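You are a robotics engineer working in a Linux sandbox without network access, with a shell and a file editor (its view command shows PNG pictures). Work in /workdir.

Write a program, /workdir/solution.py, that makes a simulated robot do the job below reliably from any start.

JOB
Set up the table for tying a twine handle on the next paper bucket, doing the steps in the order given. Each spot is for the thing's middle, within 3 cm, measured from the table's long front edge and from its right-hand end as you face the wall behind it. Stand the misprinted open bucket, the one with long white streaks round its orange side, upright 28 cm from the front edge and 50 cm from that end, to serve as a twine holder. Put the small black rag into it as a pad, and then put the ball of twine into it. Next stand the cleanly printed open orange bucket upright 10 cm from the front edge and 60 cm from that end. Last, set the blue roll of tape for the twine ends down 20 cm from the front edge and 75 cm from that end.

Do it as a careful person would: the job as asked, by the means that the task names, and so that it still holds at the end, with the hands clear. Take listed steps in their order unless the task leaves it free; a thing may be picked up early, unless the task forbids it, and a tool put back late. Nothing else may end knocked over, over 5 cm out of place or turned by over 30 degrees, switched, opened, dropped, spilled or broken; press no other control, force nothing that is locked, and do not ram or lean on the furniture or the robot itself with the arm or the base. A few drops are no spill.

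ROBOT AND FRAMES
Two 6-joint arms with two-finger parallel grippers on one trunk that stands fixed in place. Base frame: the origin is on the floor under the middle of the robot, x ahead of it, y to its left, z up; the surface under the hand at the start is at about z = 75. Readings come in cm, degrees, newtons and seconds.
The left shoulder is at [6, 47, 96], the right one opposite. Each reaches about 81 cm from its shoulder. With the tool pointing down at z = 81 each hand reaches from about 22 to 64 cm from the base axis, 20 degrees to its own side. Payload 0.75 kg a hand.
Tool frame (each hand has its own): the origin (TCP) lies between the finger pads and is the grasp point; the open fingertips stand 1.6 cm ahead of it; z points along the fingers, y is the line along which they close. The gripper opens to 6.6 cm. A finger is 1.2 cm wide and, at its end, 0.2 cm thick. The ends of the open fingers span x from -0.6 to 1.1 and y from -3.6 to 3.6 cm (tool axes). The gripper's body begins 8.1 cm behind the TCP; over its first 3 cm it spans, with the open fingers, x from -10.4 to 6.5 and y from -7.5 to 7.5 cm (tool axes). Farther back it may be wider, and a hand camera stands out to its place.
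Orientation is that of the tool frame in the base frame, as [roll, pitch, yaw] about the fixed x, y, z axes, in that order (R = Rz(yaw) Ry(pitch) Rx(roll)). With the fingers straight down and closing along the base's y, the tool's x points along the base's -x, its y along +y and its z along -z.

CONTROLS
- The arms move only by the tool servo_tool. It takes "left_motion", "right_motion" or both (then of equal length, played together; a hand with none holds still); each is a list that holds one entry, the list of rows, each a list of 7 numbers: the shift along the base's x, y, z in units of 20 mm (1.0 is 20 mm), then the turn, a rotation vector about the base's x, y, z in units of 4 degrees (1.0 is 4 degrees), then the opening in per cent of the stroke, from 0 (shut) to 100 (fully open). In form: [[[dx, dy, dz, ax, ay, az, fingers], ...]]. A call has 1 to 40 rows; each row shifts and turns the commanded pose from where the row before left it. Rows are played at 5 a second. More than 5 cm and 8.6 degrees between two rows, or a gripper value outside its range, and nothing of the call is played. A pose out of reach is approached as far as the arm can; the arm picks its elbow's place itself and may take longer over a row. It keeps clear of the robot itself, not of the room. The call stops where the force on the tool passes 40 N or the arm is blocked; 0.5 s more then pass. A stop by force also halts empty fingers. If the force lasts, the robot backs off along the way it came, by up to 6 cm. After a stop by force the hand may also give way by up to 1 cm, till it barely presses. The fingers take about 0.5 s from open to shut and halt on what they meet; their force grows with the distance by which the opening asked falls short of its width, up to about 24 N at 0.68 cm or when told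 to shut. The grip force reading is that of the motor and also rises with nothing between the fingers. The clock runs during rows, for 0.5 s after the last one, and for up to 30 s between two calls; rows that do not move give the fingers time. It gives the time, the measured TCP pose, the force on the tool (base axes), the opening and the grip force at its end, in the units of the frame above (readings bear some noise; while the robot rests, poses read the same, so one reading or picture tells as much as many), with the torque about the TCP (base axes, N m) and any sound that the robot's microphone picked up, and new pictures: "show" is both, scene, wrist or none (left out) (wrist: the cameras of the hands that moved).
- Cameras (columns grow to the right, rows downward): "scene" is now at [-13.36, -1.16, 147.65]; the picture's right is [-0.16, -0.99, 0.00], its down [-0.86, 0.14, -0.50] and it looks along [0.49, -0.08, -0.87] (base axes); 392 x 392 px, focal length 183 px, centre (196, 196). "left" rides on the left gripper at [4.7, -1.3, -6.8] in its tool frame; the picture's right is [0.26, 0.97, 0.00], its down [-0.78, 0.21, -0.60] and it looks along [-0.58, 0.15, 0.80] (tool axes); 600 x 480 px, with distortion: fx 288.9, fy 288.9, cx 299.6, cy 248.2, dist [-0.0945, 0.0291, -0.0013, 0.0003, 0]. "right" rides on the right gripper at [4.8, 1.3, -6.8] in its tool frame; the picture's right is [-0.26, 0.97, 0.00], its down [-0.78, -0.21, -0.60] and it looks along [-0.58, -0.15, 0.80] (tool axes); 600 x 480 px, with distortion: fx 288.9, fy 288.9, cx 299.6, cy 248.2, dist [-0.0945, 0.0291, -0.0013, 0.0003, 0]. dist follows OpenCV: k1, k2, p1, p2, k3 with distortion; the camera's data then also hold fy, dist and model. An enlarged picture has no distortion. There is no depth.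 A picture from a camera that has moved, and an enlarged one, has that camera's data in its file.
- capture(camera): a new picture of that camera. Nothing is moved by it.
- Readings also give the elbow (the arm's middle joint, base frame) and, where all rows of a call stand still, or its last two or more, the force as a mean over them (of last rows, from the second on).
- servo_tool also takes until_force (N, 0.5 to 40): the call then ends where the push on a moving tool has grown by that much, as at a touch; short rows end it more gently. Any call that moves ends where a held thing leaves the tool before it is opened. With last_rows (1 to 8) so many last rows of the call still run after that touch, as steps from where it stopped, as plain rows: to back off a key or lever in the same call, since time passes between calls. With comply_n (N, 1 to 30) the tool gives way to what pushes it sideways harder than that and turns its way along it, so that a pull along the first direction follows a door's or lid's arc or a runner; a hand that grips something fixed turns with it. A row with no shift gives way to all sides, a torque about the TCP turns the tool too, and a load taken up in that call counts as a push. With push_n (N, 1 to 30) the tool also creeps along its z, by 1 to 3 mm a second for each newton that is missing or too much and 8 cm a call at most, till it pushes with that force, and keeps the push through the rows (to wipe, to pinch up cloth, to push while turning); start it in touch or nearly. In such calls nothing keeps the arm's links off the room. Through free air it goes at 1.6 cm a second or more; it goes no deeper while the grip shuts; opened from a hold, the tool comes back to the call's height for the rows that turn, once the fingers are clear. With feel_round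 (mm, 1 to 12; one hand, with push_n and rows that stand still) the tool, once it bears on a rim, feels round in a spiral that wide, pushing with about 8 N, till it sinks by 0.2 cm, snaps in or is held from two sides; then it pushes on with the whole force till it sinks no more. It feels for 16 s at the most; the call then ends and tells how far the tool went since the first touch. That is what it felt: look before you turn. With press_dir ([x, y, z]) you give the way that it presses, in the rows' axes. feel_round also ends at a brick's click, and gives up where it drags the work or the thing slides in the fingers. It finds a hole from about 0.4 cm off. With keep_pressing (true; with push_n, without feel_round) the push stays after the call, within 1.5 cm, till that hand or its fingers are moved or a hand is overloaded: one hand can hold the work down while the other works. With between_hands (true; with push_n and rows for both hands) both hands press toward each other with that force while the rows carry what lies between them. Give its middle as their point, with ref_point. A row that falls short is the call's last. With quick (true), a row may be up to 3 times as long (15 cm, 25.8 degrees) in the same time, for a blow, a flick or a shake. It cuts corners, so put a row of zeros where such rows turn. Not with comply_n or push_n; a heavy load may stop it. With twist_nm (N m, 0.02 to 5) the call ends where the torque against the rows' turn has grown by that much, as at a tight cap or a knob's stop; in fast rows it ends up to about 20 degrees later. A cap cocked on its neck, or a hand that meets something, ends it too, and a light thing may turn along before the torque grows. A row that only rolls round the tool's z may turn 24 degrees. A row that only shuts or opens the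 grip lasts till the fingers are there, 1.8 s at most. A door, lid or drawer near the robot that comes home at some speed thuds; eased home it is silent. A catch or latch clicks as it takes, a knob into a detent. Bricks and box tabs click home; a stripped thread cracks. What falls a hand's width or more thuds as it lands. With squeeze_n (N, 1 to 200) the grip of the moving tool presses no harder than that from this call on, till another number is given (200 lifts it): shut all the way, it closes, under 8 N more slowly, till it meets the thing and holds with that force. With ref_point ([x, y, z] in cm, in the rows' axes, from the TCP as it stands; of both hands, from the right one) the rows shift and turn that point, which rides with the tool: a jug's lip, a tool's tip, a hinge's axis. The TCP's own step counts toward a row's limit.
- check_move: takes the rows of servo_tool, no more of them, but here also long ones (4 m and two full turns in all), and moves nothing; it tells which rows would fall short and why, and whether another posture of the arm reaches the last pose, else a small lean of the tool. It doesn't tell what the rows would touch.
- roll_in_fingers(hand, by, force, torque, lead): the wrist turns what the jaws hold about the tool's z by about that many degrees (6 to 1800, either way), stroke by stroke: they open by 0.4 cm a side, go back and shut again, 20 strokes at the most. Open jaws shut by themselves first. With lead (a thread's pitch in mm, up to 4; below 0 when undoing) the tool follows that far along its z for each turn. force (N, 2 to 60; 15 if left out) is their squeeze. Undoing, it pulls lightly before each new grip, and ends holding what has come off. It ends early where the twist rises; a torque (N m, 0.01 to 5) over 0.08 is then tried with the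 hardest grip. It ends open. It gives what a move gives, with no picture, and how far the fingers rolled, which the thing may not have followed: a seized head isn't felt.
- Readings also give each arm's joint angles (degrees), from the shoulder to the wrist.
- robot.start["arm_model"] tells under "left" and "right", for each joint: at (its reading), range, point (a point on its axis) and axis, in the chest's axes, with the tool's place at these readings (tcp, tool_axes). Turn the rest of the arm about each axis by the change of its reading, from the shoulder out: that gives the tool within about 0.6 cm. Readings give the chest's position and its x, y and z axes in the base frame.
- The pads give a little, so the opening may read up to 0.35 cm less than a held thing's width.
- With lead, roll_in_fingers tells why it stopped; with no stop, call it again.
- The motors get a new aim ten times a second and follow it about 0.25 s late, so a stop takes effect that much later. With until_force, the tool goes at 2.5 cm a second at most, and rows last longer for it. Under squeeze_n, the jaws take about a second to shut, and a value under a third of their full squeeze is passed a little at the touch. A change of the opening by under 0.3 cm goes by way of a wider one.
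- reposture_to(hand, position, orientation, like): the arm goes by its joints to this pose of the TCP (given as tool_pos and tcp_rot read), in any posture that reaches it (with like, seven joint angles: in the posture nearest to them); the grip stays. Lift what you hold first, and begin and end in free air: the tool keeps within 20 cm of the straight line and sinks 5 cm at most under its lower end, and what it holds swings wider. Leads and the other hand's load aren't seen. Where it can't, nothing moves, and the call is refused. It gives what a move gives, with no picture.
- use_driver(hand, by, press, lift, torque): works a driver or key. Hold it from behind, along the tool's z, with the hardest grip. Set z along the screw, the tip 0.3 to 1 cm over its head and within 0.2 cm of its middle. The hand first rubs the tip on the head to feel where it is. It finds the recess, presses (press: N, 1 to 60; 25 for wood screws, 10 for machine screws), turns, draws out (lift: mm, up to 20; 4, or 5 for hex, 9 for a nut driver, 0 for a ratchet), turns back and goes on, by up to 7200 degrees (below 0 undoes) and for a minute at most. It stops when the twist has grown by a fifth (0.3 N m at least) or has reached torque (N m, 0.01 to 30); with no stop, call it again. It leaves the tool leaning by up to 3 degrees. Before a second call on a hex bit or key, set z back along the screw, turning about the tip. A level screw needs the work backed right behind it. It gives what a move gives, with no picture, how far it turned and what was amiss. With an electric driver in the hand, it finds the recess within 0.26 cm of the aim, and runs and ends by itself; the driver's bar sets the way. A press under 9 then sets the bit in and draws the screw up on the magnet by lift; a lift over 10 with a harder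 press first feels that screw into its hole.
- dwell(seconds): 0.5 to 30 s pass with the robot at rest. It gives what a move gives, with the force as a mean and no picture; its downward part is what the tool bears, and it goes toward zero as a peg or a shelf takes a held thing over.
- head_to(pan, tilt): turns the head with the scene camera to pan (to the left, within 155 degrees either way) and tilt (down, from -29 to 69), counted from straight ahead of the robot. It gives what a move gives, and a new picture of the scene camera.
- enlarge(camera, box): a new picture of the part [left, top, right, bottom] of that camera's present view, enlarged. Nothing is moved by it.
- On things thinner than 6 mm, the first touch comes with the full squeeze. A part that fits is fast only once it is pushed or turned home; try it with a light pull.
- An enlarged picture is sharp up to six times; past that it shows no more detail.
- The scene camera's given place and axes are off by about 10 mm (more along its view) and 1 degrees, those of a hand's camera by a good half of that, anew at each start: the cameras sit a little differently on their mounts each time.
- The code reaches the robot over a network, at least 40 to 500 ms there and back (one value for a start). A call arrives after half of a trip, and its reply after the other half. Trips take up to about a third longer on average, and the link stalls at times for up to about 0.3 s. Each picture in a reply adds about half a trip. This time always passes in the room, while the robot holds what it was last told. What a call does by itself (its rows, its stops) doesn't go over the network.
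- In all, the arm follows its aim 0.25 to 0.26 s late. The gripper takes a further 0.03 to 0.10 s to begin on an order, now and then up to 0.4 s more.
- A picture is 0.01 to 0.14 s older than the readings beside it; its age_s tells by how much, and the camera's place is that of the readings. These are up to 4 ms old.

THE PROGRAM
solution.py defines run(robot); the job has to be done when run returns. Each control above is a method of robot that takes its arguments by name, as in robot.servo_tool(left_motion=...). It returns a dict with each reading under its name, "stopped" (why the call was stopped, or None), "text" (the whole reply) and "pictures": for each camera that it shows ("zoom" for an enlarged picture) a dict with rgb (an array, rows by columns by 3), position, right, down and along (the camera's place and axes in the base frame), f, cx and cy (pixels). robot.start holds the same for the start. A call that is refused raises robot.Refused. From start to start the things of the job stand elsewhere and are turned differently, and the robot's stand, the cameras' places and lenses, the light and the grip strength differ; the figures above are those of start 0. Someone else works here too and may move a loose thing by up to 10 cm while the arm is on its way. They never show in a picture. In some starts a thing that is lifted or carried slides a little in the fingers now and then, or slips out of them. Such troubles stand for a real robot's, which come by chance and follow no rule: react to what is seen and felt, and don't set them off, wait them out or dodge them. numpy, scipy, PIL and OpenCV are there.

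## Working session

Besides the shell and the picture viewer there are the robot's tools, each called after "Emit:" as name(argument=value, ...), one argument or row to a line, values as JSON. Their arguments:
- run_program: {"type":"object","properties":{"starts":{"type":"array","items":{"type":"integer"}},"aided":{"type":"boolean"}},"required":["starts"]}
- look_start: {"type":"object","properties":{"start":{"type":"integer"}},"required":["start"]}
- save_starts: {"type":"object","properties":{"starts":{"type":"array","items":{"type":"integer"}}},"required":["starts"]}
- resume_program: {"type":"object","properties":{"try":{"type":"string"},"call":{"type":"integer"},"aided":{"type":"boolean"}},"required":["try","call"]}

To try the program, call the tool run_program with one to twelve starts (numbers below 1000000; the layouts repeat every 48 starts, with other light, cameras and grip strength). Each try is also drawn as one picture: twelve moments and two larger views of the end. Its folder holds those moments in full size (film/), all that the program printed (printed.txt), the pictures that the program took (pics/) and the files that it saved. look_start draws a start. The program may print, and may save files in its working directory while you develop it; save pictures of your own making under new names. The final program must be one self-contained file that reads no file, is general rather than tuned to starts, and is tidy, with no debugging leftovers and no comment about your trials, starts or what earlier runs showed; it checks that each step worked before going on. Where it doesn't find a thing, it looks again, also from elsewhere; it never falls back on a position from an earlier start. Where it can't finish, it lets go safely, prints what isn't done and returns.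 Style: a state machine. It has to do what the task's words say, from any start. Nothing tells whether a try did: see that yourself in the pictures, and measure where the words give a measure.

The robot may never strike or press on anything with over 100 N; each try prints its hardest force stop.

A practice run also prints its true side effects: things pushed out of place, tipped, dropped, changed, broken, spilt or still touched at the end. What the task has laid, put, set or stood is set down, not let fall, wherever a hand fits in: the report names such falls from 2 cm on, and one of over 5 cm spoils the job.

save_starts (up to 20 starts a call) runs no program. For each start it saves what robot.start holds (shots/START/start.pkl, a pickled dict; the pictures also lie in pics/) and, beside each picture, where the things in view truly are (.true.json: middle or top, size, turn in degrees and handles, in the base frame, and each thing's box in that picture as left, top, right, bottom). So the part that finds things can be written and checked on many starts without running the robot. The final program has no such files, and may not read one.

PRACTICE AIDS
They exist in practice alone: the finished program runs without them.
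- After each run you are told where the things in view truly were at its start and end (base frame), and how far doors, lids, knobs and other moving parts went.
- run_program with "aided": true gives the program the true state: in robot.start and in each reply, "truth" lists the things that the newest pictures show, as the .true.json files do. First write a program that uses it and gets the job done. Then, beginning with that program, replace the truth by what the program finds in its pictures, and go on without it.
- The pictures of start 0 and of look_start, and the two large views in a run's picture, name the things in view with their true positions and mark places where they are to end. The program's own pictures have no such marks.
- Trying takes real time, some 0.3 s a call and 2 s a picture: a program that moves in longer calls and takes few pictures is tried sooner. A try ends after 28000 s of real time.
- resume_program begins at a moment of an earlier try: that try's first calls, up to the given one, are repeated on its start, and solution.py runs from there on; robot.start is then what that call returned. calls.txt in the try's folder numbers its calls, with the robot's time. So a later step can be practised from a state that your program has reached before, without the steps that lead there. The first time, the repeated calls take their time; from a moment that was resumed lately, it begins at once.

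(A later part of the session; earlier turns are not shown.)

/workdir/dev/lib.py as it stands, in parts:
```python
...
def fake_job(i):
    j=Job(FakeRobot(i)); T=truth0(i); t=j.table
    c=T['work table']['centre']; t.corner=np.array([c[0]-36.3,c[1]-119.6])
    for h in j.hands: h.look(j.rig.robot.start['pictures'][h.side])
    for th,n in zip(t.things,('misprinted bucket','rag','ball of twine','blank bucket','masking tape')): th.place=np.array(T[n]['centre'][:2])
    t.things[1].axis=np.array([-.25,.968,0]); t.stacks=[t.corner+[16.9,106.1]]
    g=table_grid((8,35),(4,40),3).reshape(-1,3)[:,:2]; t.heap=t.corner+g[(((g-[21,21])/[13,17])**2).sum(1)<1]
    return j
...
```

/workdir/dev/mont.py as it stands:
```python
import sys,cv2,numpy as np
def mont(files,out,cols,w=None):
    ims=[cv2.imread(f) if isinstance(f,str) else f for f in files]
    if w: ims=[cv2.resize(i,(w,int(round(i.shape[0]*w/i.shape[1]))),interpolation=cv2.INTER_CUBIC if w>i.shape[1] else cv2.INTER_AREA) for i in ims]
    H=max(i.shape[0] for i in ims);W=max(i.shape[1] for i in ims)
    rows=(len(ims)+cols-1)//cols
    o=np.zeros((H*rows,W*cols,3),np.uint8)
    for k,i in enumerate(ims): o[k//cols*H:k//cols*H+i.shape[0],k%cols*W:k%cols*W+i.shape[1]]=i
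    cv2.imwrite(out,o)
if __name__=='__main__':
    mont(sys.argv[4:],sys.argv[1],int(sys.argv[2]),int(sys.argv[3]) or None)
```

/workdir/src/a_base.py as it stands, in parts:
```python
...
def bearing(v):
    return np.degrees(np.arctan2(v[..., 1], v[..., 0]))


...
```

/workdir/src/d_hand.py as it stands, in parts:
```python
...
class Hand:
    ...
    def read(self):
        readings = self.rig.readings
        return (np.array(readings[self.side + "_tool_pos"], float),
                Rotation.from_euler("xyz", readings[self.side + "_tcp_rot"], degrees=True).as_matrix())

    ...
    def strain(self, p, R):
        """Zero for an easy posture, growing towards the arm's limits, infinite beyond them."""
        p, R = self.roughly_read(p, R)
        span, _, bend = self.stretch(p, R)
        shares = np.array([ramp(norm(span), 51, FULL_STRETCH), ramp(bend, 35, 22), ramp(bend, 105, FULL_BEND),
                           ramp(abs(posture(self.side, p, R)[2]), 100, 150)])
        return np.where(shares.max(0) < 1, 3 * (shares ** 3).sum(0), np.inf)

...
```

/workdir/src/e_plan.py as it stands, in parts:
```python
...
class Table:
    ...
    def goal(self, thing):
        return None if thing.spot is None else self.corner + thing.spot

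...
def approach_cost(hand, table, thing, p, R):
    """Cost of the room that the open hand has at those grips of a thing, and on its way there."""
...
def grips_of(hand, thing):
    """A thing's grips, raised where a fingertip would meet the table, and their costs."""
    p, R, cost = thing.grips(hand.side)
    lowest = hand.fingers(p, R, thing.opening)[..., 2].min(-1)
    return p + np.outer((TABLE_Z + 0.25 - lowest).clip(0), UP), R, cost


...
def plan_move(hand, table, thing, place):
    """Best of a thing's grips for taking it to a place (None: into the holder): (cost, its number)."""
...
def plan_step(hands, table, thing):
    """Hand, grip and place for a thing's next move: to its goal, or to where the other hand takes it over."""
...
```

```bash
cd /workdir && cat src/d_hand.py; cat dev/mc.py dev/ed.py dev/tail.py
```

```text
# ---------------------------------------------------------------- the robot

PARK = {"left": np.array([26.0, 36.0, 112.0]), "right": np.array([30.0, -38.0, 108.0])}
FULL_STRETCH, FULL_BEND = 58.0, 117.0        # from shoulder to wrist; of the wrist, in degrees
SAG, BORNE = 0.6, 1.9                        # how far a sinking hand stays above its command: free, and borne


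class Setback(Exception):
    """A move or a look that did not work out."""


def tool_axes(lean, yaw):
    """Fingers down, turned by yaw degrees, then leaned by a level rotation vector."""
    return turn(lean) @ turn(np.radians(yaw)[..., None] * UP) @ DOWN


def posture(side, p, R):
    """Lean and yaw of a tool, with the yaw counted on from the arm's bearing, and the roll of its wrist."""
    lean = unit(np.cross(R[..., 2], UP)) * np.arccos(np.clip(-R[..., 2:, 2], -1, 1))
    arm = bearing(p - HAND_LENGTH * R[..., 2] - SHOULDER[side])
    roll = wrap(bearing((turn(-lean) @ R)[..., 1]) - 90 - arm, 360)
    return lean, arm + roll, roll


def finger_points(width, side, grow=0.0):
    """Corners of a finger's cross-sections in the tool frame, from the tip back."""
    depths = np.linspace(-1.58, 8.1, 10)
    x0, x1, y0, y1 = (np.interp(depths, (-1.58, 4.4, 5.3, 8.1), sizes) for sizes in
                      ((-0.2, -2.3, -2.6, -3.0), (0.76, 2.2, 3.0, 2.6), (0.0, 0.6, 0.6, 0.6), (0.25, 2.8, 3.0, 3.2)))
    return np.concatenate([np.stack([x, side * (width / 2 + y), grow - depths], -1)
                           for x in (x0 - grow, x1 + grow) for y in (y0 - grow, y1 + grow)])


class Rig:
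    """The link to the robot, its latest readings, and where the cloth's checks lie."""

    def __init__(self, robot):
        self.robot, self.readings, self.phase = robot, robot.start, None

    def call(self, name, **arguments):
        try:
            reply = getattr(self.robot, name)(**arguments)
        except self.robot.Refused as refusal:
            raise Setback(f"{name} was refused: {refusal}")
        if "left_tool_pos" in reply:
            self.readings = reply
        return reply

    def align(self, view, phase, drift=0.0):
        """Shifts a camera that has drifted that far from its expected place onto the nearest fitting check."""
        if self.phase is None:
            self.phase = phase + drift
        view.C = view.C + at_height(wrap(phase + drift - self.phase, CHECK) - drift, 0)


def count_checks(colours, buckets):
    """Shifts a camera by whole checks where it shows known buckets that far off."""
    for known in buckets:
        for seen in find_buckets(colours, (known - 6, known + 6)):
            colours.view.C = colours.view.C + at_height(np.round((known - seen) / CHECK) * CHECK, 0)
            return


class Head:
    """The scene camera, kept aimed at the work and used through enlarged pictures."""

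    def __init__(self, rig):
        self.rig, self.frame, self.correction, self.cloth = rig, None, None, None

    def enlarged(self, points):
        uv = self.frame.project(points)
        middle, half = (uv.max(0) + uv.min(0)) / 2, np.ptp(uv, axis=0).max() / 2
        edges = np.clip(np.r_[middle - half, middle + half], 0, self.frame.size[0]).round()
        return View(self.rig.call("enlarge", camera="scene", box=edges.astype(int).tolist())["pictures"]["zoom"])

    def aim(self, pan, tilt, points, buckets):
        """Turns the head and finds its true pose from the cloth round the points; False if that fails."""
        self.frame = View(self.rig.call("head_to", pan=pan, tilt=tilt)["pictures"]["scene"])
        view = self.enlarged(points)
        given = view.R, view.C
        fit = fit_cloth(view, True)
        if fit:
            self.rig.align(view, fit[0])
            self.cloth = view.cloth_colour
            count_checks(Colours(view, self.cloth), buckets)
            self.correction = given[0].T @ view.R, view.C - given[1]
            self.correct(self.frame)
        return bool(fit)

    def correct(self, view):
        view.R, view.C = view.R @ self.correction[0], view.C + self.correction[1]
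        return view

    def look(self, points):
        return Colours(self.correct(self.enlarged(points)), self.cloth)


class Hand:
    """An arm with its gripper and camera. Poses are true ones unless they are called read or command."""

    def __init__(self, rig, side):
        self.rig, self.side, self.error = rig, side, PoseError(side)
        self.command, self.opening, self.cloths, self.load = self.read(), 100, [], np.zeros((0, 3))
        k = 1 if side == "left" else -1
        axes = [[0.256 * k, 0.967, 0], [-0.7755, 0.205 * k, -0.597], [-0.577, 0.153 * k, 0.802]]
        drawn = Rotation.from_matrix(axes).as_matrix(), np.array([4.75, -1.25 * k, -6.77])
        self.mount = fit_mount(rig.robot.start["pictures"][side], drawn) or drawn
        self.housing = np.concatenate([
            box((-2.4, 0, 2.4), (-7.5, -6.2, 6.2, 7.5), (-8.1, -10.5)), box((-3.5, 3.5), np.linspace(-5, 5, 7), -8.1),
            box(np.linspace(-11.7, -4.5, 6), (-2.1, 2.1), -9.4), box(-11.7, (-2.1, 2.1), (-11.5, -13.5)),
            box((4.5, 5.5, 6.5), (-0.3 * k, -2.5 * k), (-7.0, -9.3)), ring(4.5, -14, 8), ring(4.5, -HAND_LENGTH, 8)])

    def read(self):
        readings = self.rig.readings
        return (np.array(readings[self.side + "_tool_pos"], float),
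                Rotation.from_euler("xyz", readings[self.side + "_tcp_rot"], degrees=True).as_matrix())

    def pose(self):
        return self.error.to_true(*self.read())

    def width(self):
        return self.rig.readings[self.side + "_gripper_width"]

    def look(self, picture=None, buckets=()):
        """Takes a picture and learns the hand's true pose from the cloth in it; None till cloth was seen."""
        view = View(picture or self.rig.call("capture", camera=self.side)["pictures"][self.side])
        p, R = self.pose()
        view.R, view.C = self.mount[0] @ R.T, p + R @ self.mount[1]
        covers = [finger_points(self.width(), side, 0.3) for side in (-1, 1)] + [self.load]
        fit = fit_cloth(view, not self.cloths)
        if fit:
            self.cloths.append(view.cloth_colour)
            R = view.R.T @ self.mount[0]
            self.rig.align(view, fit[0], (view.C - R @ self.mount[1] - p)[:2])
        if not self.cloths:
            return None
        colours = Colours(view, np.median(self.cloths, 0))
        colours.hide(*[placed(points, view.C - R @ self.mount[1], R) for points in covers])
        if fit:
            count_checks(colours, buckets)
            self.error.add(self.read(), (view.C - R @ self.mount[1], R), max(1, 700 / fit[1]) ** 2)
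        return colours

    # What poses cost and what they touch; these take arrays of poses.

    def fingers(self, p, R, opening):
        return placed(np.concatenate([finger_points(FULL_OPENING * opening / 100, side) for side in (-1, 1)]), p, R)

    def body(self, p, R):
        """Points on the gripper's housing and the underside of the forearm."""
        elbow, wrist = arm_points(self.side, p, R)
        forearm = [wrist + share * (elbow - wrist) + 4.5 * unit(np.cross(wrist - elbow, UP) * way / FOREARM - UP)
                   for share in (0.15, 0.35, 0.55, 0.75) for way in (-2, 0, 2)]
        return np.concatenate([placed(self.housing, p, R), np.stack(forearm, -2)], -2)

    def silhouettes(self):
        """Sets of points whose convex hulls cover the arm and its load as they are now."""
        p, R = self.pose()
        elbow, wrist = arm_points(self.side, p, R)
        joint = box(*[(-4, 4)] * 3)
        return [self.fingers(p, R, self.opening), placed(self.housing, p, R), placed(self.load, p, R),
                np.r_[elbow + joint, wrist + joint]]

    def roughly_read(self, p, R):
        error = self.error.at(p.mean(0), R[len(R) // 2])
        return p - error[:3], turn(-error[3:]) @ R

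    def stretch(self, p, R):
        """The line from shoulder to wrist, the forearm's direction, and the bend of the wrist in degrees."""
        elbow, wrist = arm_points(self.side, p, R)
        forearm = unit(wrist - elbow)
        return wrist - SHOULDER[self.side], forearm, np.degrees(np.arccos((forearm * R[..., 2]).sum(-1).clip(-1, 1)))

    def strain(self, p, R):
        """Zero for an easy posture, growing towards the arm's limits, infinite beyond them."""
        p, R = self.roughly_read(p, R)
        span, _, bend = self.stretch(p, R)
        shares = np.array([ramp(norm(span), 51, FULL_STRETCH), ramp(bend, 35, 22), ramp(bend, 105, FULL_BEND),
                           ramp(abs(posture(self.side, p, R)[2]), 100, 150)])
        return np.where(shares.max(0) < 1, 3 * (shares ** 3).sum(0), np.inf)

    def eased(self, p, R):
        """The poses, leaned where they would overstretch the arm or overbend its wrist."""
        for _ in range(12):
            span, forearm, bend = self.stretch(*self.roughly_read(p, R))
            too_far = np.clip(norm(span) - (FULL_STRETCH - 0.3), 0, 2)[:, None] / HAND_LENGTH
            too_bent = np.radians(np.clip(bend - (FULL_BEND - 1), 0, 4))[:, None]
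            R = turn(unit(np.cross(R[..., 2], span)) * too_far + unit(np.cross(R[..., 2], forearm)) * too_bent) @ R
        return p, R

    def between(self, *keys):
        """Poses in short steps through the key poses, never across the end of the wrist's roll."""
        marks = [np.r_[p, np.hstack(posture(self.side, p, R)[:2])] for p, R in keys]
        steps = [marks[0]]
        for a, b in zip(marks, marks[1:]):
            count = max(norm((b - a)[:3]) / 1.5, (np.degrees(norm((b - a)[3:6])) + abs(b - a)[6]) / 4)
            steps += list(np.linspace(a, b, int(np.ceil(count - 0.01)) + 1)[1:])
        steps = np.array(steps)
        return steps[:, :3], tool_axes(steps[:, 3:6], steps[:, 6])

    # Moving.

    def play(self, commands, speed, rest=1):
        """Plays rows through the commands at `speed` cm a row; returns why that ended early, if it did."""
        rows, last = [], self.command
        for p, R in commands:
            shift, swing = p - last[0], np.degrees(rotvec(R @ last[1].T))
            count = int(max(np.ceil(norm(shift) / speed), np.ceil(norm(swing) / min(3 * speed, 8)), 1))
            rows += [np.r_[shift / 2 / count, swing / 4 / count, self.opening].tolist()] * count
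            last = p, R
        rows += [[0, 0, 0, 0, 0, 0, self.opening]] * rest
        for first in range(0, len(rows), 40):
            reply = self.rig.call("servo_tool", **{self.side + "_motion": [rows[first:first + 40]]})
            if reply["stopped"] or "out of reach" in reply["text"]:
                self.command = self.read()
                return reply["stopped"] or "out of reach"
        self.command = last
        return None

    def follow(self, path, speed):
        stride = max(int(speed / 1.5), 1)
        poses = list(zip(*path))[::-1][:-1:stride][::-1]
        trouble = self.play([self.error.to_read(p, R) for p, R in poses], speed)
        if trouble:
            raise Setback(f"the {self.side} arm stopped: {trouble}")

    def settle(self, p, tolerance):
        """Commands beyond the arm's lag till the tool is at p; returns how far off it stays."""
        for _ in range(4):
            miss = p - self.pose()[0]
            lead = self.command[0] + miss - self.read()[0]
            if norm(miss) < tolerance or norm(lead[:2]) > 2 or not -BORNE < lead[2] < 6:
                break
            trouble = self.play([(self.command[0] + miss, self.command[1])], 1.0)
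            if trouble and trouble != "out of reach":
                raise Setback(f"the {self.side} arm stopped: {trouble}")
        return norm(p - self.pose()[0])

    def lower(self, p, R):
        """Goes down to a pose in ever shorter moves; False if something bears the hand before that.

        The force reading is mostly friction, so a touch is told from how far the hand stays above its command.
        """
        start, sag = self.pose(), SAG
        way = start[0] - p
        for left in (15, 12, 9, 6, 3.5, 1.5, 0):
            if left < norm(way) - 1 or left == 0:
                share = left / max(norm(way), 1)
                goal = p + share * way - sag * UP, turn(share * rotvec(start[1] @ R.T)) @ R
                self.follow(self.eased(*self.between(self.pose(), goal)), 1.0)
                above = self.read()[0][2] - self.command[0][2]
                if above > BORNE:
                    return False
                sag = np.clip(above, -0.3, 1.0)
        return True

    def unload(self):
        """Takes the arm's push off what the hand has come down on, so that it does not sink as it opens."""
        self.play([(at_height(self.command[0], self.read()[0][2] + 1), self.command[1])], 1.0)

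    def grip(self, opening):
        """Moves the fingers, once more if a stop has halted them; returns the width that they reach."""
        self.opening = opening
        if self.play([], 1.0, rest=3):
            self.play([], 1.0, rest=3)
        return self.width()


exec(open('/workdir/dev/lib.py').read())
seed=int(sys.argv[1]); rng=np.random.default_rng(seed); T0=time.time(); kinds=[int(a) for a in sys.argv[3:]]
J={}
while time.time()-T0<float(sys.argv[2]):
    i=int(rng.choice([0,9,13,2,23,4,7,3,8,16,12,25])); k=int(rng.choice(kinds))
    if i not in J: j=fake_job(i); J[i]=j,[t.place.copy() for t in j.table.things]
    j,P=J[i]; t=j.table
    for n,th in enumerate(t.things): th.place=P[n].copy() if n>=k else t.goal(th)
    g=table_grid((-6,6),(-6,6),CELL).reshape(-1,3); a=heading(rng.uniform(-60,40)); j.holder.covered=g[(abs(g@a)<5.5)&(abs(np.cross(g,a)[:,2])<3.2)][:,:2] if k==2 else np.zeros((0,2))
    th=t.things[k]
    while True:
        d=rng.uniform(5,10)*heading(rng.uniform(0,360))[:2]; th.place=P[k]+d
        if t.gap(th.outline(),[th])>0.81 and th.place[0]>t.corner[0]+th.radius and norm(t.heap-th.place).min()>th.radius: break
    t0=time.time()
    try:
        h,n,place=plan_step(j.hands,t,th); c=plan_move(h,t,th,place)[0]; direct=place is None or th.spot is not None and norm(place-t.goal(th))<.1
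        print(th.name[:5],i,d.round(0),(th.place-t.corner).round(0),h.side[0],f'{c:.1f}','direct' if direct else 'relay',f'{time.time()-t0:.0f}s',flush=True)
    except Setback: print(th.name[:5],i,d.round(0),(th.place-t.corner).round(0),th.place.round(0),'FAIL',flush=True)
def sub(f,a,b):
    s=open(f).read(); assert s.count(a)==1,(f,a,s.count(a)); open(f,'w').write(s.replace(a,b))
A='src/a_base.py'; B='src/b_arm.py'; C='src/c_find.py'; D='src/d_hand.py'; P='src/e_plan.py'; J='src/f_job.py'; T='dev/tail.py'


# ======== development logging ========
import pickle, time
_F = open('dev.txt', 'w'); _T = {}; _N = [0]; _LOOKS = []
_NAME = {'misprinted bucket': 'misprinted bucket', 'clean bucket': 'blank bucket', 'rag': 'rag', 'ball of twine': 'ball of twine', 'tape': 'masking tape'}
np.set_printoptions(precision=2, suppress=True, linewidth=200)
def _log(*a): print(_N[0], *a, file=_F, flush=True)
def _note(r):
    for t in (r.get('truth') or [])[::-1]: _T[t['name']] = dict(t, at=_N[0])
def _tr(n):
    t = _T.get(_NAME.get(n, n))
    return None if t is None else {k: t[k] for k in ('at', 'centre', 'tilt', 'corners') if k in t}
def _wrap(cls, name, after):
    f = getattr(cls, name)
    def g(self, *a, **k):
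        r = f(self, *a, **k); after(self, r, *a, **k); return r
    setattr(cls, name, g)
def _call(self, r, name, **k):
    old = dict(_T); _N[0] += 1; _note(r)
    j = _J[0] if _J else None
    for n in _NAME.values():
        if n in old and _T[n]['at'] == _N[0] and norm(np.array(_T[n]['centre']) - old[n]['centre']) > 0.25 and not (j and j.hold and _NAME[j.thing.name] == n):
            _log('   MOVED', n, old[n]['centre'], old[n]['at'], _T[n]['centre'])
    extra = [l for l in r['text'].split('\n') if not l.startswith(('left_', 'right_', 'time', 'chest', 'head', 'left joints', 'right joints'))]
    if name == 'servo_tool' and extra: _log('   TEXT', extra)
_wrap(Rig, 'call', _call)
_J = []
def _held(h, p, R):
    j = _J[0]
    t = j.thing and j.hand is h and h.opening == 0 and _tr(j.thing.name)
    return f'HELD{(np.array(t["centre"]) - p) @ R} z{t["centre"][2]} tl{t.get("tilt")}' if t and t['at'] == _N[0] else ''
def _play(self, r, commands, speed, rest=1, **k):
    d = self.rig.readings; s = self.side; p, R = self.pose(); lean, yaw, roll = posture(s, p, R)
    _log(f'  {s[0]} p{p} ln{np.degrees(norm(lean)):.0f} yw{yaw:.0f} lag{self.read()[0]-self.command[0]} F{d[s+"_force"]} w{self.width()} t{d["time_s"]}', _held(self, p, R), k or '', r or '')
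_wrap(Hand, 'play', _play)
_look = Hand.look
def _hlook(self, *a, **k):
    p, R = self.pose(); n = len(self.cloths); r = _look(self, *a, **k); q, S = self.pose()
    _log(f'  look {self.side[0]}', f'innov{q-p} {np.degrees(rotvec(S@R.T))}' if len(self.cloths) > n else 'NO CLOTH')
    if r is not None: _LOOKS.append(dict(n=_N[0], cam=self.side, R=r.view.R, C=r.view.C, cloth=np.median(self.cloths, 0), pose=(q, S), width=self.width(), load=self.load, truth=dict(_T), fit=len(self.cloths) > n))
    return r
Hand.look = _hlook
_wrap(Head, 'look', lambda self, r, *a: _LOOKS.append(dict(n=_N[0], cam='zoom', R=r.view.R, C=r.view.C, cloth=self.cloth, truth=dict(_T))))
for _c in (Bucket, Ball, Tape, Rag):
    def _found(self, r, colours, area, table):
        t = _tr(self.name)
        _log(f'   find {self.name}:', r, self.place, getattr(self, 'axis', ''), '' if t is None or self.place is None else f'err{self.place - t["centre"][:2]} at{t["at"]} z{t["centre"][2]} tilt{t.get("tilt")}')
    _wrap(_c, 'find', _found)
for _f in ('rim_share', 'floor_patch', 'streakiness', 'find_corner', 'find_stack'):
    def _mk(name, f):
        def g(*a, **k):
            r = f(*a, **k); _log('   ', name, (len(r) * CELL ** 2, r.mean(0) if len(r) else '') if name == 'floor_patch' and r is not None else r); return r
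        return g
    globals()[_f] = _mk(_f, globals()[_f])
_ps = plan_step
def plan_step(hands, table, thing):
    t0 = time.process_time(); r = _ps(hands, table, thing); _log('   plan', thing.name, r[0].side, r[1], r[2], f'{time.process_time()-t0:.1f}s'); return r
_pp = Job.withdraw
def _withdraw(self):
    _log('   before release', _tr(self.thing.name)); _pp(self)
Job.withdraw = _withdraw
for _s in ('survey', 'identify', 'choose', 'search', 'reach', 'take', 'carry', 'put', 'check', 'recover', 'give_up'):
    def _mk(name, f):
        def g(self):
            _log('STATE', name, self.thing and self.thing.name, self.thing and _tr(self.thing.name) or '')
            try: return f(self)
            except Setback as e: _log('SETBACK', e); raise
        return g
    setattr(Job, _s, _mk(_s, getattr(Job, _s)))
def run(robot):
    _note(robot.start); j = Job(robot); _J.append(j)
    try: j.run()
    finally:
        _log('END', j.table.corner, j.table.stacks, len(j.table.heap)); pickle.dump((_LOOKS, j.table.corner, j.table.heap), open('looks.pkl', 'wb'))
```

```bash
cd /workdir && cat src/c_find.py
```

```text
# ---------------------------------------------------------------- finding things

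RIM_Z, RIM_R, FOOT_R, FLOOR_Z = TABLE_Z + 14.4, 8.7, 6.9, TABLE_Z + 0.6
BALL_R = 3.7
TAPE_R, CORE_R, TAPE_Z = 5.6, 3.8, TABLE_Z + 2.5
RAG_Z = TABLE_Z + 1.3
FRONT_STRIP = 0.9                            # bare wood between the front edge and the cloth
CELL = 0.2                                   # grid step of the searches


def wall_radius(z):
    return FOOT_R + (RIM_R - 0.25 - FOOT_R) * (z - TABLE_Z) / (RIM_Z - TABLE_Z)


class Colours:
    """What each pixel of a view looks like, judged against the colour of the cloth."""

    def __init__(self, view, cloth):
        self.view = view
        red, green, blue = np.moveaxis(np.log((view.smooth + 4) / (cloth + 4)).astype(np.float32), -1, 0)
        self.light, self.warm, self.lilac = (red + green + blue) / 3, red - blue, (red + blue) / 2 - green
        self.twine = ramp(self.warm, 0.27, 0.42) * ramp(self.warm, 1.3, 1.0) * ramp(self.lilac, -0.03, -0.08)
        self.white = ramp(abs(self.warm - 0.12), 0.35, 0.25) * ramp(self.lilac, -0.025, -0.055) * ramp(self.light, -1.1, -0.8)
        self.blue = ramp(self.warm, -0.25, -0.5)
        self.orange = ramp(red - green, 0.35, 0.6)
        self.pale = green - red
        self.clear = np.ones_like(red)

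    def hide(self, *bodies):
        """Marks as unseen what lies behind the convex hull of each set of points."""
        for points in bodies:
            ahead = (points - self.view.C) @ self.view.R[2] > 0.3
            if ahead.sum() > 2:
                hull = cv2.convexHull(self.view.project(points[ahead]).round().astype(np.int32))
                cv2.fillConvexPoly(self.clear, hull, 0)
        return self

    def behind(self, bodies):
        other = copy.copy(self)
        other.clear = self.clear.copy()
        return other.hide(*bodies)

    def flat(self, image, grid):
        """The image on a grid of points, zero where it is unseen, and where it is seen."""
        steep = unit(self.view.C - grid)[..., 2] > 0.4
        seen = ((self.view.sample(self.clear, grid) > 0.99) & steep).astype(np.float32)
        return self.view.sample(image, grid) * (seen if image.ndim == 2 else seen[..., None]), seen


def within(points, area):
    """Which points lie over an area ((x0, y0), (x1, y1))."""
    return np.all((points[..., :2] >= area[0]) & (points[..., :2] <= area[1]), -1)


def grid_round(area, margin, z, step=CELL):
    """Grid over an area and a margin round it, and which of its points lie in the area."""
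    low, high = np.array(area, float)
    grid = table_grid(*zip(low - margin, high + margin), step, z)
    return grid, within(grid, area)


def ring_mean(values, seen, inner, outer, least, harmonic=0):
    """Mean of the seen values in a ring round each cell; fades where under `least` of it is seen."""
    axis = np.arange(-int(outer / CELL) - 1, int(outer / CELL) + 2) * CELL
    offset = axis[:, None] + 1j * axis
    kernel = ramp(abs(offset), inner - CELL / 2, inner + CELL / 2) * ramp(abs(offset), outer + CELL / 2, outer - CELL / 2)
    kernel /= kernel.sum()

    def total(image, weights):
        return cv2.filter2D(image.astype(np.float32), -1, weights.astype(np.float32), borderType=cv2.BORDER_CONSTANT)

    turned = kernel * np.exp(1j * harmonic * np.angle(offset))
    result = total(values.real, turned.real) + (total(values.imag, turned.imag) if harmonic else 0)
    return result / np.maximum(total(seen, kernel), least)


def peaks(score, grid, least, apart):
    """Places of the best scores, best first."""
    found, score = [], score.copy()
    while score.max() > least and len(found) < 4:
        found.append(grid.reshape(-1, 3)[score.argmax(), :2])
        score[norm(grid[..., :2] - found[-1]) < apart] = 0
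    return found


def find_buckets(colours, area):
    """Upright open buckets: an edge all along a rim's circle, white inside it."""
    grid, allowed = grid_round(area, RIM_R + 1, RIM_Z - 0.15)
    image, seen = colours.flat(np.dstack([colours.light, 1.5 * colours.warm, 3 * colours.lilac]), grid)
    slopes = np.gradient(blur(image, 0.7), axis=(0, 1))
    edge = ((slopes[0] + 1j * slopes[1]) ** 2).sum(-1)
    sure = cv2.erode(seen, np.ones((5, 5), np.uint8))
    rim = ring_mean(edge / (abs(edge) + 0.05 ** 2) * sure, sure, RIM_R - 0.15, RIM_R + 0.15, 0.28, harmonic=2)
    white = ring_mean(*colours.flat(colours.white, grid), RIM_R - 1.3, RIM_R - 0.2, 0.25)
    beyond = ring_mean(*colours.flat(colours.white, grid), RIM_R + 0.4, RIM_R + 1, 0.25)
    return peaks(rim * np.clip(white - 0.5 * beyond, 0, 1) * allowed, grid, 0.35, 2 * RIM_R - 3)


def find_tapes(colours, area):
    """Rolls of tape lying flat: a blue ring round a hole."""
    grid, allowed = grid_round(area, TAPE_R + 1, TAPE_Z)
    blue, seen = colours.flat(colours.blue, grid)
    score = ring_mean(blue, seen, CORE_R + 0.35, TAPE_R - 0.1, 0.45) - ring_mean(blue, seen, CORE_R - 0.8, CORE_R + 0.25, 0.2)
    return peaks(score * allowed, grid, 0.55, 2 * TAPE_R)


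def ball_score(colours, grid):
    """How well a disc of twine with none round it fits a ball at each point of the grid."""
    ray = grid - colours.view.C
    across = unit(np.cross(ray, colours.view.R[0]))
    upward = np.cross(unit(ray), across)
    outline = BALL_R / np.sqrt(1 - np.minimum((BALL_R / norm(ray)[..., None]) ** 2, 0.5))

    def share(image, sizes):
        samples = [colours.flat(image, grid + outline * (x * across + y * upward))
                   for size in sizes for x, y, _ in ring(size, 0, 20)]
        found, seen = np.mean(samples, 0)
        return found / np.maximum(seen, 0.5)

    return share(colours.twine, (0.5, 0.78, 0.9)) + share(1 - colours.twine, (1.03, 1.2)) - 1


def find_balls(colours, area, z=TABLE_Z + BALL_R + 0.1):
    grid, allowed = grid_round(area, 1, z, step=1.0)
    found = []
    for rough in peaks(ball_score(colours, grid) * allowed, grid, 0.45, 2 * BALL_R):
        fine, _ = grid_round((rough, rough), 1.5, z, step=0.1)
        found += peaks(blur(ball_score(colours, fine), 1), fine, 0.7, 2 * BALL_R)
    return found


def find_rags(colours, area, table):
    """Black patches with a sharp outline, as (middle, long axis, (length, width), seen whole)."""
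    grid, allowed = grid_round(area, 9, RAG_Z)
    light, seen = colours.flat(colours.light, grid)
    seen = (seen > 0) & within(grid, table)
    if not seen.any():
        return []
    black = (seen & (light < np.percentile(light[seen], 60) - 0.7)).astype(np.uint8)
    black = cv2.morphologyEx(black, cv2.MORPH_OPEN, cv2.getStructuringElement(cv2.MORPH_ELLIPSE, (11, 11)))
    count, labels = cv2.connectedComponents(black)
    found = []
    for patch in (labels == i for i in range(1, count)):
        away = cv2.distanceTransform((~patch).astype(np.uint8), cv2.DIST_L2, 3) * CELL
        border = (away > 0.3) & (away < 0.8)
        points = grid[patch][:, :2]
        if not 30 < len(points) * CELL ** 2 < 220 or not allowed[patch].any() or seen[border].mean() < 0.5:
            continue
        depth = np.median(light[border & seen]) - np.median(light[patch])
        if depth > 0.55:
            spread, axes = np.linalg.eigh(np.cov(points.T))
            found.append((depth, points.mean(0), at_height(axes[:, 1], 0), np.sqrt(12 * spread[::-1]), seen[border].mean() > 0.9))
    return [patch[1:] for patch in sorted(found, key=lambda patch: -patch[0])]


def streakiness(colours, place):
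    """How far thin, long, pale bands run round a bucket's side towards the camera; None if too little shows."""
    angles = bearing(colours.view.C[:2] - place) + np.arange(-55, 56)
    z = np.arange(TABLE_Z + 2, RIM_Z - 1, 0.1)[:, None, None]
    wall = at_height(place, 0) + heading(angles) * wall_radius(z) + z * UP
    pale, seen = colours.flat(colours.pale, wall)
    facing = (unit(colours.view.C - wall) * (heading(angles) - 0.11 * UP)).sum(-1).min(0) > 0.05
    usable = facing & (seen.min(0) > 0)
    if usable.mean() < 0.6:
        return None
    thin = grey_dilation(white_tophat(pale, (31, 1), mode="nearest"), (3, 1)) * usable
    streak = ramp(grey_opening(thin, (1, 33), mode="constant"), 0.06, 0.18)[15:-8, usable]
    return np.mean([half.max(0).mean() for half in np.array_split(streak, 2)])


def find_corner(colours):
    """Where the table's front edge meets its right-hand end; None unless both show clearly."""
    grid = table_grid((5, 70), (-85, 0), CELL)
    image, seen = colours.flat(np.dstack([colours.light, colours.warm, colours.lilac]), grid)
    light, warm, lilac = np.moveaxis(image, -1, 0)
    cloth = seen * (abs(warm) < 0.3) * (lilac > -0.04) * (light > -0.8)
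    corner = []
    for axis in (0, 1):
        level, sure, covered = (np.moveaxis(a, axis, 0) for a in (light, seen, cloth))
        lines = covered.sum(0) * CELL > 8
        level, sure, covered = level[:, lines], sure[:, lines], covered[:, lines]
        both = sure[4:] * sure[:-4]
        rise = (ramp(level[4:] - level[:-4], 0.1, 0.8) * both).sum(1) / np.maximum(both.sum(1), 8 / CELL)
        share = covered.sum(1) / np.maximum(sure.sum(1), 8 / CELL)
        begins = int(np.argmax(blur(share[:, None], 3) > 0.3))
        near = np.arange(max(begins - int(7 / CELL), 0), min(begins + int(4 / CELL), len(rise)))
        if rise[near].max() < 0.3:
            return None
        corner.append(grid[0, 0, axis] + CELL * (near[blur(rise[:, None], 1)[near].argmax()] + 2))
    return np.array(corner) - (FRONT_STRIP, 0)


def find_stack(colours, area):
    """A stack of buckets upside down: orange higher up than one bucket, with rims and twine below."""
    grid, _ = grid_round(area, 0, 0, step=0.7)
    ray = unit(at_height(grid - colours.view.C, 0))
    across = np.cross(UP, ray)

    def share(image, heights, angles, radius):
        samples = [colours.flat(image, grid + radius * (y * across - x * ray) + z * UP)
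                   for z in heights for x, y, _ in heading(np.array(angles))]
        found, seen = np.mean(samples, 0)
        return found / np.maximum(seen, 0.5)

    front, solid = (-70, -35, 0, 35, 70), ramp(colours.warm, 0.15, 0.3)
    score = (share(colours.orange, (RIM_Z + 1, RIM_Z + 4, RIM_Z + 7), front, 7.5)
             * share(solid, (TABLE_Z + 1, TABLE_Z + 5, TABLE_Z + 9), front, RIM_R)
             * (1 - share(solid, (TABLE_Z,), front, RIM_R + 3)))
    return peaks(blur(score, 1), grid, 0.3, 3 * RIM_R)


def find_heap(colours, area):
    """Places where loose twine lies thick."""
    grid, _ = grid_round(area, 0, TABLE_Z + 1.5, step=0.5)
    twine, _ = colours.flat(colours.twine, grid)
    return grid[::6, ::6][blur(twine, 3)[::6, ::6] > 0.4][:, :2]


def rim_share(colours, middle):
    """Share of a rim round that point, where it shows ahead of the fingers, that is white with none outside it."""
    uv = colours.view.project(middle + np.stack([ring(RIM_R + out, 0, 720) for out in (1, 0, *np.arange(-1, 0.7, 0.2))]))
    shows = colours.view.inside(uv) & (uv[..., 1] < colours.view.centre[1]) & (lookup(colours.clear, uv) > 0.99)
    white, seen = lookup(colours.white, uv) * shows, shows[0] & shows[1]
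    return (white[1:].max(0) * (1 - white[0]))[seen].sum() / max(seen.sum(), 12)


def floor_patch(colours, image, place, z, least):
    """Where the image is set inside a bucket at that height, counted from its middle.

    Empty if that makes up under the least share of what shows; None if little shows.
    """
    grid, _ = grid_round((place, place), FOOT_R, z)
    floor = norm(grid[..., :2] - place) < FOOT_R - 0.7
    ray = colours.view.C - grid
    at_rim = grid + ray * (RIM_Z - z) / ray[..., 2:]
    values, seen = colours.flat(image, grid)
    shows = floor & (seen > 0) & (norm(at_rim[..., :2] - place) < RIM_R - 0.6)
    if shows.sum() < 0.5 * floor.sum():
        return None
    return grid[shows & (values > 0.5) & (values[shows].mean() > least)][:, :2] - place
```

```bash
cd /workdir && cat dev/lib.py | head -80; cat > dev/far.py <<'E'
exec(open('/workdir/dev/lib.py').read())
for i in range(32):
    try:
        j=fake_job(i)
    except Exception as e:
        print(i,e); continue
    r=j.table.things[1]
    print(i, j.table.corner, r.place, round(float(bearing(r.axis))), [t.place.round(0).tolist() for t in j.table.things])
E
python3 dev/far.py
```

```text
import sys,pickle,time,glob,json
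sys.path.insert(0,'/workdir/dev')
for f in sorted(glob.glob('/workdir/src/*.py')): exec(compile(open(f).read(),f,'exec'))
from mont import mont
from common import truth0
np.set_printoptions(precision=2,suppress=True,linewidth=170)
class FakeRobot:
    class Refused(Exception): pass
    def __init__(s,i): s.start=pickle.load(open(f'/workdir/shots/{i}/start.pkl','rb'))
def fake_job(i):
    j=Job(FakeRobot(i)); T=truth0(i); t=j.table
    c=T['work table']['centre']; t.corner=np.array([c[0]-36.3,c[1]-119.6])
    for h in j.hands: h.look(j.rig.robot.start['pictures'][h.side])
    for th,n in zip(t.things,('misprinted bucket','rag','ball of twine','blank bucket','masking tape')): th.place=np.array(T[n]['centre'][:2])
    t.things[1].axis=np.array([-.25,.968,0]); t.stacks=[t.corner+[16.9,106.1]]
    g=table_grid((8,35),(4,40),3).reshape(-1,3)[:,:2]; t.heap=t.corner+g[(((g-[21,21])/[13,17])**2).sum(1)<1]
    return j
import os
def run_dir(k):
    return k if os.path.isdir(k) else sorted(glob.glob(f'/workdir/runs/{k}*'))[-1]
def pic_files(d):
    calls=[l.split() for l in open(d+'/calls.txt')]
    ns=[int(c[0]) for c in calls if len(c)>3 and c[3] in('capture','enlarge')]
    fs=sorted([f for f in glob.glob(d+'/pics/*.png') if '/000_' not in f and 'scene' not in f],key=lambda f:int(os.path.basename(f).split('_')[0]))
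    return dict(zip(ns,fs))
def load_looks(d):
    L,corner,heap=pickle.load(open(d+'/looks.pkl','rb')); F=pic_files(d)
    for l in L:
        l['file']=F.get(l['n']) if l['n'] else f"{d}/pics/000_{l['cam']}.png"; l['corner']=corner
    return L
def colours_of(l):
    pic=json.load(open(l['file'][:-4]+'.json')); pic['rgb']=cv2.imread(l['file'])[...,::-1].copy()
    v=View(pic); v.R,v.C=l['R'],l['C']; c=Colours(v,l['cloth'])
    if 'pose' in l: c.hide(*[placed(P,*l['pose']) for P in [finger_points(l['width'],s,.3) for s in(-1,1)]+[l['load']]])
    return c
0 [ 20.1 -53.2] [ 60.3 -28. ] 104 [[29.0, -2.0], [60.0, -28.0], [54.0, 13.0], [28.0, 18.0], [55.0, 32.0]]
1 [ 20.1 -53.2] [ 60.3 -28. ] 104 [[29.0, -2.0], [60.0, -28.0], [54.0, 12.0], [32.0, 18.0], [55.0, 30.0]]
2 [ 20.1 -48.2] [ 60.3 -23. ] 104 [[31.0, 1.0], [60.0, -23.0], [51.0, 18.0], [33.0, 24.0], [53.0, 35.0]]
3 [ 25.1 -58.2] [ 65.3 -33. ] 104 [[34.0, -7.0], [65.0, -33.0], [58.0, 9.0], [33.0, 13.0], [54.0, 24.0]]
4 [ 20.1 -58.2] [ 60.3 -33. ] 104 [[29.0, -7.0], [60.0, -33.0], [51.0, 8.0], [34.0, 13.0], [55.0, 25.0]]
5 [ 20.1 -48.2] [ 60.3 -23. ] 104 [[29.0, 3.0], [60.0, -23.0], [50.0, 20.0], [32.0, 25.0], [51.0, 34.0]]
6 [ 25.1 -58.2] [ 65.3 -33. ] 104 [[34.0, -7.0], [65.0, -33.0], [58.0, 9.0], [34.0, 13.0], [57.0, 26.0]]
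7 [ 20.1 -58.2] [ 60.3 -33. ] 104 [[29.0, -7.0], [60.0, -33.0], [49.0, 7.0], [29.0, 12.0], [53.0, 26.0]]
8 [ 25.1 -58.2] [ 65.3 -33. ] 104 [[36.0, -7.0], [65.0, -33.0], [58.0, 10.0], [37.0, 15.0], [60.0, 23.0]]
9 [ 20.1 -53.2] [ 60.3 -28. ] 104 [[29.0, -2.0], [60.0, -28.0], [52.0, 12.0], [32.0, 18.0], [55.0, 28.0]]
10 [ 20.1 -53.2] [ 60.3 -28. ] 104 [[29.0, -2.0], [60.0, -28.0], [50.0, 13.0], [32.0, 18.0], [54.0, 26.0]]
11 [ 20.1 -53.2] [ 60.3 -28. ] 104 [[29.0, -2.0], [60.0, -28.0], [52.0, 15.0], [30.0, 20.0], [53.0, 30.0]]
12 [ 25.1 -48.2] [ 65.3 -23. ] 104 [[35.0, 3.0], [65.0, -23.0], [57.0, 20.0], [35.0, 25.0], [58.0, 34.0]]
13 [ 20.1 -53.2] [ 60.3 -28. ] 104 [[29.0, -2.0], [60.0, -28.0], [54.0, 15.0], [29.0, 19.0], [58.0, 30.0]]
14 [ 20.1 -53.2] [ 60.3 -28. ] 104 [[29.0, -2.0], [60.0, -28.0], [50.0, 14.0], [33.0, 18.0], [54.0, 28.0]]
15 [ 20.1 -53.2] [ 60.3 -28. ] 104 [[29.0, -2.0], [60.0, -28.0], [51.0, 15.0], [32.0, 17.0], [51.0, 29.0]]
16 [ 25.1 -58.2] [ 65.3 -33. ] 104 [[38.0, -6.0], [65.0, -33.0], [58.0, 9.0], [40.0, 14.0], [63.0, 26.0]]
17 [ 20.1 -53.2] [ 60.3 -28. ] 104 [[29.0, -2.0], [60.0, -28.0], [50.0, 12.0], [32.0, 18.0], [53.0, 27.0]]
18 [ 20.1 -53.2] [ 60.3 -28. ] 104 [[29.0, -2.0], [60.0, -28.0], [52.0, 15.0], [32.0, 18.0], [55.0, 30.0]]
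19 [ 25.1 -58.2] [ 65.3 -33. ] 104 [[34.0, -7.0], [65.0, -33.0], [55.0, 10.0], [36.0, 15.0], [57.0, 24.0]]
20 [ 20.1 -53.2] [ 60.3 -28. ] 104 [[31.0, -3.0], [60.0, -28.0], [51.0, 14.0], [29.0, 18.0], [52.0, 31.0]]
21 [ 20.1 -48.2] [ 60.3 -23. ] 104 [[29.0, 3.0], [60.0, -23.0], [49.0, 18.0], [31.0, 24.0], [50.0, 33.0]]
22 [ 20.1 -53.2] [ 60.3 -28. ] 104 [[29.0, -2.0], [60.0, -28.0], [53.0, 14.0], [29.0, 20.0], [57.0, 30.0]]
23 [ 20.1 -48.2] [ 60.3 -23. ] 104 [[34.0, 3.0], [60.0, -23.0], [50.0, 18.0], [29.0, 23.0], [46.0, 31.0]]
24 [ 20.1 -48.2] [ 60.3 -23. ] 104 [[31.0, 3.0], [60.0, -23.0], [50.0, 17.0], [33.0, 23.0], [53.0, 30.0]]
25 [ 25.1 -48.2] [ 65.3 -23. ] 104 [[34.0, 3.0], [65.0, -23.0], [57.0, 19.0], [35.0, 23.0], [61.0, 32.0]]
26 [ 20.1 -48.2] [ 60.3 -23. ] 104 [[29.0, 3.0], [60.0, -23.0], [50.0, 17.0], [32.0, 23.0], [54.0, 32.0]]
27 [ 25.1 -58.2] [ 65.3 -33. ] 104 [[38.0, -9.0], [65.0, -33.0], [57.0, 9.0], [37.0, 14.0], [58.0, 28.0]]
28 [ 20.1 -48.2] [ 60.3 -23. ] 104 [[29.0, 3.0], [60.0, -23.0], [50.0, 20.0], [32.0, 26.0], [53.0, 38.0]]
29 [ 20.1 -53.2] [ 60.3 -28. ] 104 [[30.0, -4.0], [60.0, -28.0], [52.0, 13.0], [34.0, 18.0], [56.0, 32.0]]
30 [ 20.1 -48.2] [ 60.3 -23. ] 104 [[29.0, 3.0], [60.0, -23.0], [53.0, 20.0], [34.0, 22.0], [55.0, 33.0]]
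31 [ 20.1 -58.2] [ 60.3 -33. ] 104 [[29.0, -7.0], [60.0, -33.0], [50.0, 7.0], [32.0, 13.0], [53.0, 25.0]]
```

```bash
cd /workdir && grep -h "is .* cm from where" runs/0{18,20,21}*/printed.txt; grep -h MOVED runs/0{18,20,21}*/dev.txt | head -40
```

```text
The ball of twine is 9 cm from where it was seen.
The ball of twine is 6 cm from where it was seen.
The ball of twine is 2 cm from where it was seen.
The ball of twine is 8 cm from where it was seen.
The tape is 7 cm from where it was seen.
The ball of twine is 6 cm from where it was seen.
40    MOVED rag [60.3, -28.0, 76.3] 39 [60.3, -27.7, 76.2]
41    MOVED rag [60.3, -27.7, 76.2] 40 [60.7, -27.4, 76.3]
42    MOVED rag [60.7, -27.4, 76.3] 41 [60.1, -27.4, 76.6]
69    MOVED ball of twine [50.2, 13.0, 78.6] 68 [59.5, 11.6, 78.6]
91    MOVED ball of twine [59.5, 11.6, 78.6] 90 [59.8, 11.3, 78.6]
105    MOVED misprinted bucket [47.8, -3.3, 82.2] 104 [48.1, -3.6, 82.2]
105    MOVED rag [49.2, -2.7, 77.0] 104 [48.9, -2.5, 77.0]
153    MOVED masking tape [53.8, 25.5, 76.2] 137 [40.3, 22.0, 76.2]
38    MOVED rag [60.3, -27.9, 76.2] 37 [60.7, -27.7, 76.2]
39    MOVED rag [60.7, -27.7, 76.2] 38 [60.3, -27.7, 76.7]
150    MOVED masking tape [54.0, 28.4, 76.2] 149 [53.7, 28.4, 76.4]
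19    MOVED misprinted bucket [29.0, -2.0, 82.2] 18 [28.8, -2.2, 82.2]
39    MOVED rag [60.3, -27.8, 76.2] 38 [60.5, -27.4, 76.2]
40    MOVED rag [60.5, -27.4, 76.2] 39 [60.0, -27.5, 76.6]
160    MOVED masking tape [51.3, 29.2, 76.2] 144 [40.4, 22.1, 76.2]
41    MOVED rag [65.4, -33.0, 76.3] 40 [65.2, -32.9, 76.6]
69    MOVED ball of twine [58.5, 9.4, 78.6] 68 [58.8, 9.0, 78.6]
84    MOVED ball of twine [33.3, -3.0, 78.6] 83 [33.6, -3.7, 78.6]
92    MOVED ball of twine [33.6, -3.7, 78.6] 91 [37.4, -1.0, 78.6]
93    MOVED ball of twine [37.4, -1.0, 78.6] 92 [38.7, -0.1, 78.6]
94    MOVED ball of twine [38.7, -0.1, 78.6] 93 [39.2, 0.3, 78.6]
116    MOVED misprinted bucket [51.9, -8.4, 82.2] 115 [52.2, -8.5, 82.2]
164    MOVED masking tape [63.0, 26.2, 76.2] 149 [44.7, 17.3, 76.2]
40    MOVED rag [60.4, -22.9, 76.2] 39 [60.5, -22.5, 76.2]
41    MOVED rag [60.5, -22.5, 76.2] 40 [59.9, -22.6, 76.7]
75    MOVED ball of twine [48.8, 18.2, 78.6] 74 [48.6, 17.8, 78.6]
135    MOVED masking tape [50.4, 33.1, 76.2] 120 [40.5, 27.1, 76.2]
40    MOVED rag [65.3, -23.0, 76.3] 39 [65.1, -23.2, 76.6]
84    MOVED misprinted bucket [52.5, 1.9, 82.2] 83 [52.8, 1.7, 82.2]
84    MOVED rag [52.8, 4.1, 77.6] 83 [53.2, 3.8, 77.3]
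124    MOVED masking tape [60.7, 32.3, 76.2] 123 [60.7, 32.1, 76.4]
```

```bash
cd /workdir && cat > dev/far.py <<'E'
exec(open('/workdir/dev/lib.py').read())
j=fake_job(12); t=j.table; r=t.things[1]; j.holder.place=t.goal(j.holder); h=j.hands[0]
for pl in ((71,-17),(72,-22),(73,-19),(75,-20),(75,-23),(74,-29),(72,-16)):
    r.place=np.array(pl,float)
    p,R,c=grips_of(h,r); s=h.strain(p,R); a=approach_cost(h,t,r,p,R)
    t0=time.time()
    try: hh,n,place=plan_step(j.hands,t,r); res=(hh.side,n,place,plan_move(hh,t,r,place)[0], np.degrees(np.arcsin(R[n,2,1])), np.degrees(np.arccos(-R[n,2,2])))
    except Setback as e: res='FAIL'
    print(pl,len(p),'reach',np.isfinite(s).sum(),'room',np.isfinite(s+a).sum(),'min',(c+s+a).min(),res,f'{time.time()-t0:.0f}s')
E
python3 dev/far.py
```

```text
(71, -17) 900 reach 0 room 0 min inf FAIL 0s
(72, -22) 900 reach 0 room 0 min inf FAIL 0s
(73, -19) 900 reach 0 room 0 min inf FAIL 0s
(75, -20) 900 reach 0 room 0 min inf FAIL 0s
(75, -23) 900 reach 0 room 0 min inf FAIL 0s
(74, -29) 900 reach 0 room 0 min inf FAIL 0s
(72, -16) 900 reach 0 room 0 min inf FAIL 0s
```

```bash
cd /workdir && d=$(ls -d runs/021_start25*); grep -n -A22 "STATE take rag" $d/dev.txt | cut -c1-220; ls $d/pics | sed -n 1,40p | tr '\n' ' '; cat dev/show.py
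```

```text
68:35 STATE take rag {'at': 35, 'centre': [65.3, -23.0, 76.3], 'corners': [[68.9, -27.2, 75.7], [66.4, -17.8, 76.5], [61.2, -18.6, 75.9], [63.8, -28.8, 75.9]]}
69-36   r p[ 63.61 -28.85  79.86] ln37 yw-89 lag[-0.6  -0.4   0.09] F[-23.2, -4.3, 4.2] w6.6 t72.8   
70-37   r p[ 64.38 -27.67  78.84] ln38 yw-87 lag[-0.51 -0.42  0.01] F[-25.8, -4.1, 4.3] w6.6 t74.3   
71-38   r p[ 64.83 -26.84  77.87] ln38 yw-86 lag[-0.56 -0.48  0.05] F[-25.8, -5.2, 6.1] w6.6 t75.7   
72-39   r p[ 65.49 -25.99  77.35] ln38 yw-86 lag[-0.57 -0.48  0.02] F[-27.7, -5.5, 5.6] w6.6 t77.1   
73-40    MOVED rag [65.3, -23.0, 76.3] 39 [65.1, -23.2, 76.6]
74-40   r p[ 65.5  -25.87  77.41] ln38 yw-86 lag[-0.55 -0.36  0.08] F[-16.5, -2.5, 4.5] w0.97 t79.8 HELD[ 1.75 -0.58  2.13] z76.6 tlNone  
75-41   r p[ 64.57 -26.29  78.56] ln36 yw-88 lag[-0.95 -0.44 -2.34] F[15.6, 3.7, -8.6] w0.97 t82.0 HELD[ 1.58 -0.6   2.27] z77.5 tlNone  
76-41 STATE carry rag {'at': 41, 'centre': [64.2, -23.7, 77.5], 'corners': [[66.5, -27.0, 77.0], [64.7, -18.3, 77.4], [60.2, -20.7, 76.7], [64.0, -29.0, 79.6]]}
77-42   r p[ 64.4  -26.59  95.42] ln36 yw-90 lag[-0.18 -0.3  -2.57] F[-3.8, -2.2, -9.6] w0.97 t86.0 HELD[ 1.48 -0.56  2.39] z94.2 tlNone  
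78-43   r p[ 64.65 -26.35  99.29] ln36 yw-90 lag[-0.06 -0.36 -1.27] F[-19.0, -3.7, -8.5] w0.97 t87.6 HELD[ 1.55 -0.54  2.4 ] z98.1 tlNone  
79-44   r p[ 51.78   2.21 100.22] ln40 yw29 lag[ 0.27 -0.36 -1.44] F[11.8, 12.0, 3.8] w0.95 t95.7 HELD[ 2.17 -0.76  2.27] z97.0 tlNone  
80-45   look r innov[-0.07  0.02 -0.08] [-0.03 -0.31  0.21]
81-45    find misprinted bucket: True [52.3  2.2]  err[-0.2  0.3] at45 z82.2 tilt0
82-45 STATE put rag {'at': 45, 'centre': [51.6, 2.1, 97.1], 'corners': [[54.2, 4.0, 100.4], [50.9, 4.0, 96.9], [49.2, 0.9, 92.8], [53.1, -0.9, 93.2]]}
83-46   r p[51.61  2.12 98.22] ln40 yw29 lag[-0.04 -0.17  0.39] F[4.0, 6.3, 7.5] w0.95 t98.2 HELD[ 2.1  -0.77  2.2 ] z95.1 tlNone  
84-47   r p[51.63  1.97 95.06] ln37 yw29 lag[ 0.09 -0.42  0.01] F[-12.7, -14.3, -2.5] w0.95 t100.2 HELD[ 2.03 -0.81  2.19] z92.0 tlNone  
85-48   r p[51.47  1.95 92.29] ln34 yw29 lag[ 0.04 -0.53 -0.14] F[-20.1, -23.7, -4.0] w0.93 t102.0 HELD[ 2.1  -0.76  2.21] z89.2 tlNone  
86-49   r p[51.3   1.97 89.98] ln33 yw29 lag[-0.04 -0.59 -0.11] F[-18.8, -22.4, -2.3] w0.93 t103.8 HELD[ 2.05 -0.74  2.26] z86.9 tlNone  
87-50   r p[51.2   2.01 87.88] ln31 yw29 lag[-0.07 -0.61 -0.18] F[-18.5, -22.9, -0.9] w0.93 t105.6 HELD[ 2.13 -0.76  2.23] z84.8 tlNone  
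88-51   r p[51.07  2.03 86.48] ln30 yw29 lag[-0.15 -0.64 -0.15] F[-19.8, -23.2, -1.0] w0.93 t107.0 HELD[ 2.07 -0.78  2.29] z83.4 tlNone  
89-52   r p[51.05  2.02 86.81] ln29 yw30 lag[-0.16 -0.66 -0.67] F[-16.6, -18.7, -3.5] w0.93 t108.1 HELD[ 2.13 -0.73  2.31] z83.7 tlNone  
90-52    before release {'at': 52, 'centre': [50.5, 1.4, 83.7], 'corners': [[53.5, 3.8, 86.5], [50.9, 3.8, 83.6], [47.3, 0.5, 79.7], [51.7, -2.1, 80.1]]}
000_left.json 000_left.png 000_right.json 000_right.png 000_scene.json 000_scene.png 004_scene.json 004_scene.png 005_zoom.json 005_zoom.png 006_zoom.json 006_zoom.png 007_zoom.json 007_zoom.png 008_zoom.json 008_zoom.png 009_zoom.json 009_zoom.png 012_left.json 012_left.png 014_left.json 014_left.png 022_left.json 022_left.png 027_left.json 027_left.png 030_left.json 030_left.png 036_left.json 036_left.png 039_zoom.json 039_zoom.png 042_right.json 042_right.png 044_right.json 044_right.png 058_right.json 058_right.png 074_left.json 074_left.png exec(open('/workdir/dev/lib.py').read())
d=run_dir(sys.argv[1]); F=pic_files(d); ims=[]
for n in sys.argv[4:]:
    im=cv2.imread(F[int(n)]); cv2.putText(im,n,(5,25),0,.9,(0,255,0),2); ims.append(im)
mont(ims,'/workdir/dev/m1.png',int(sys.argv[2]),int(sys.argv[3]))
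```

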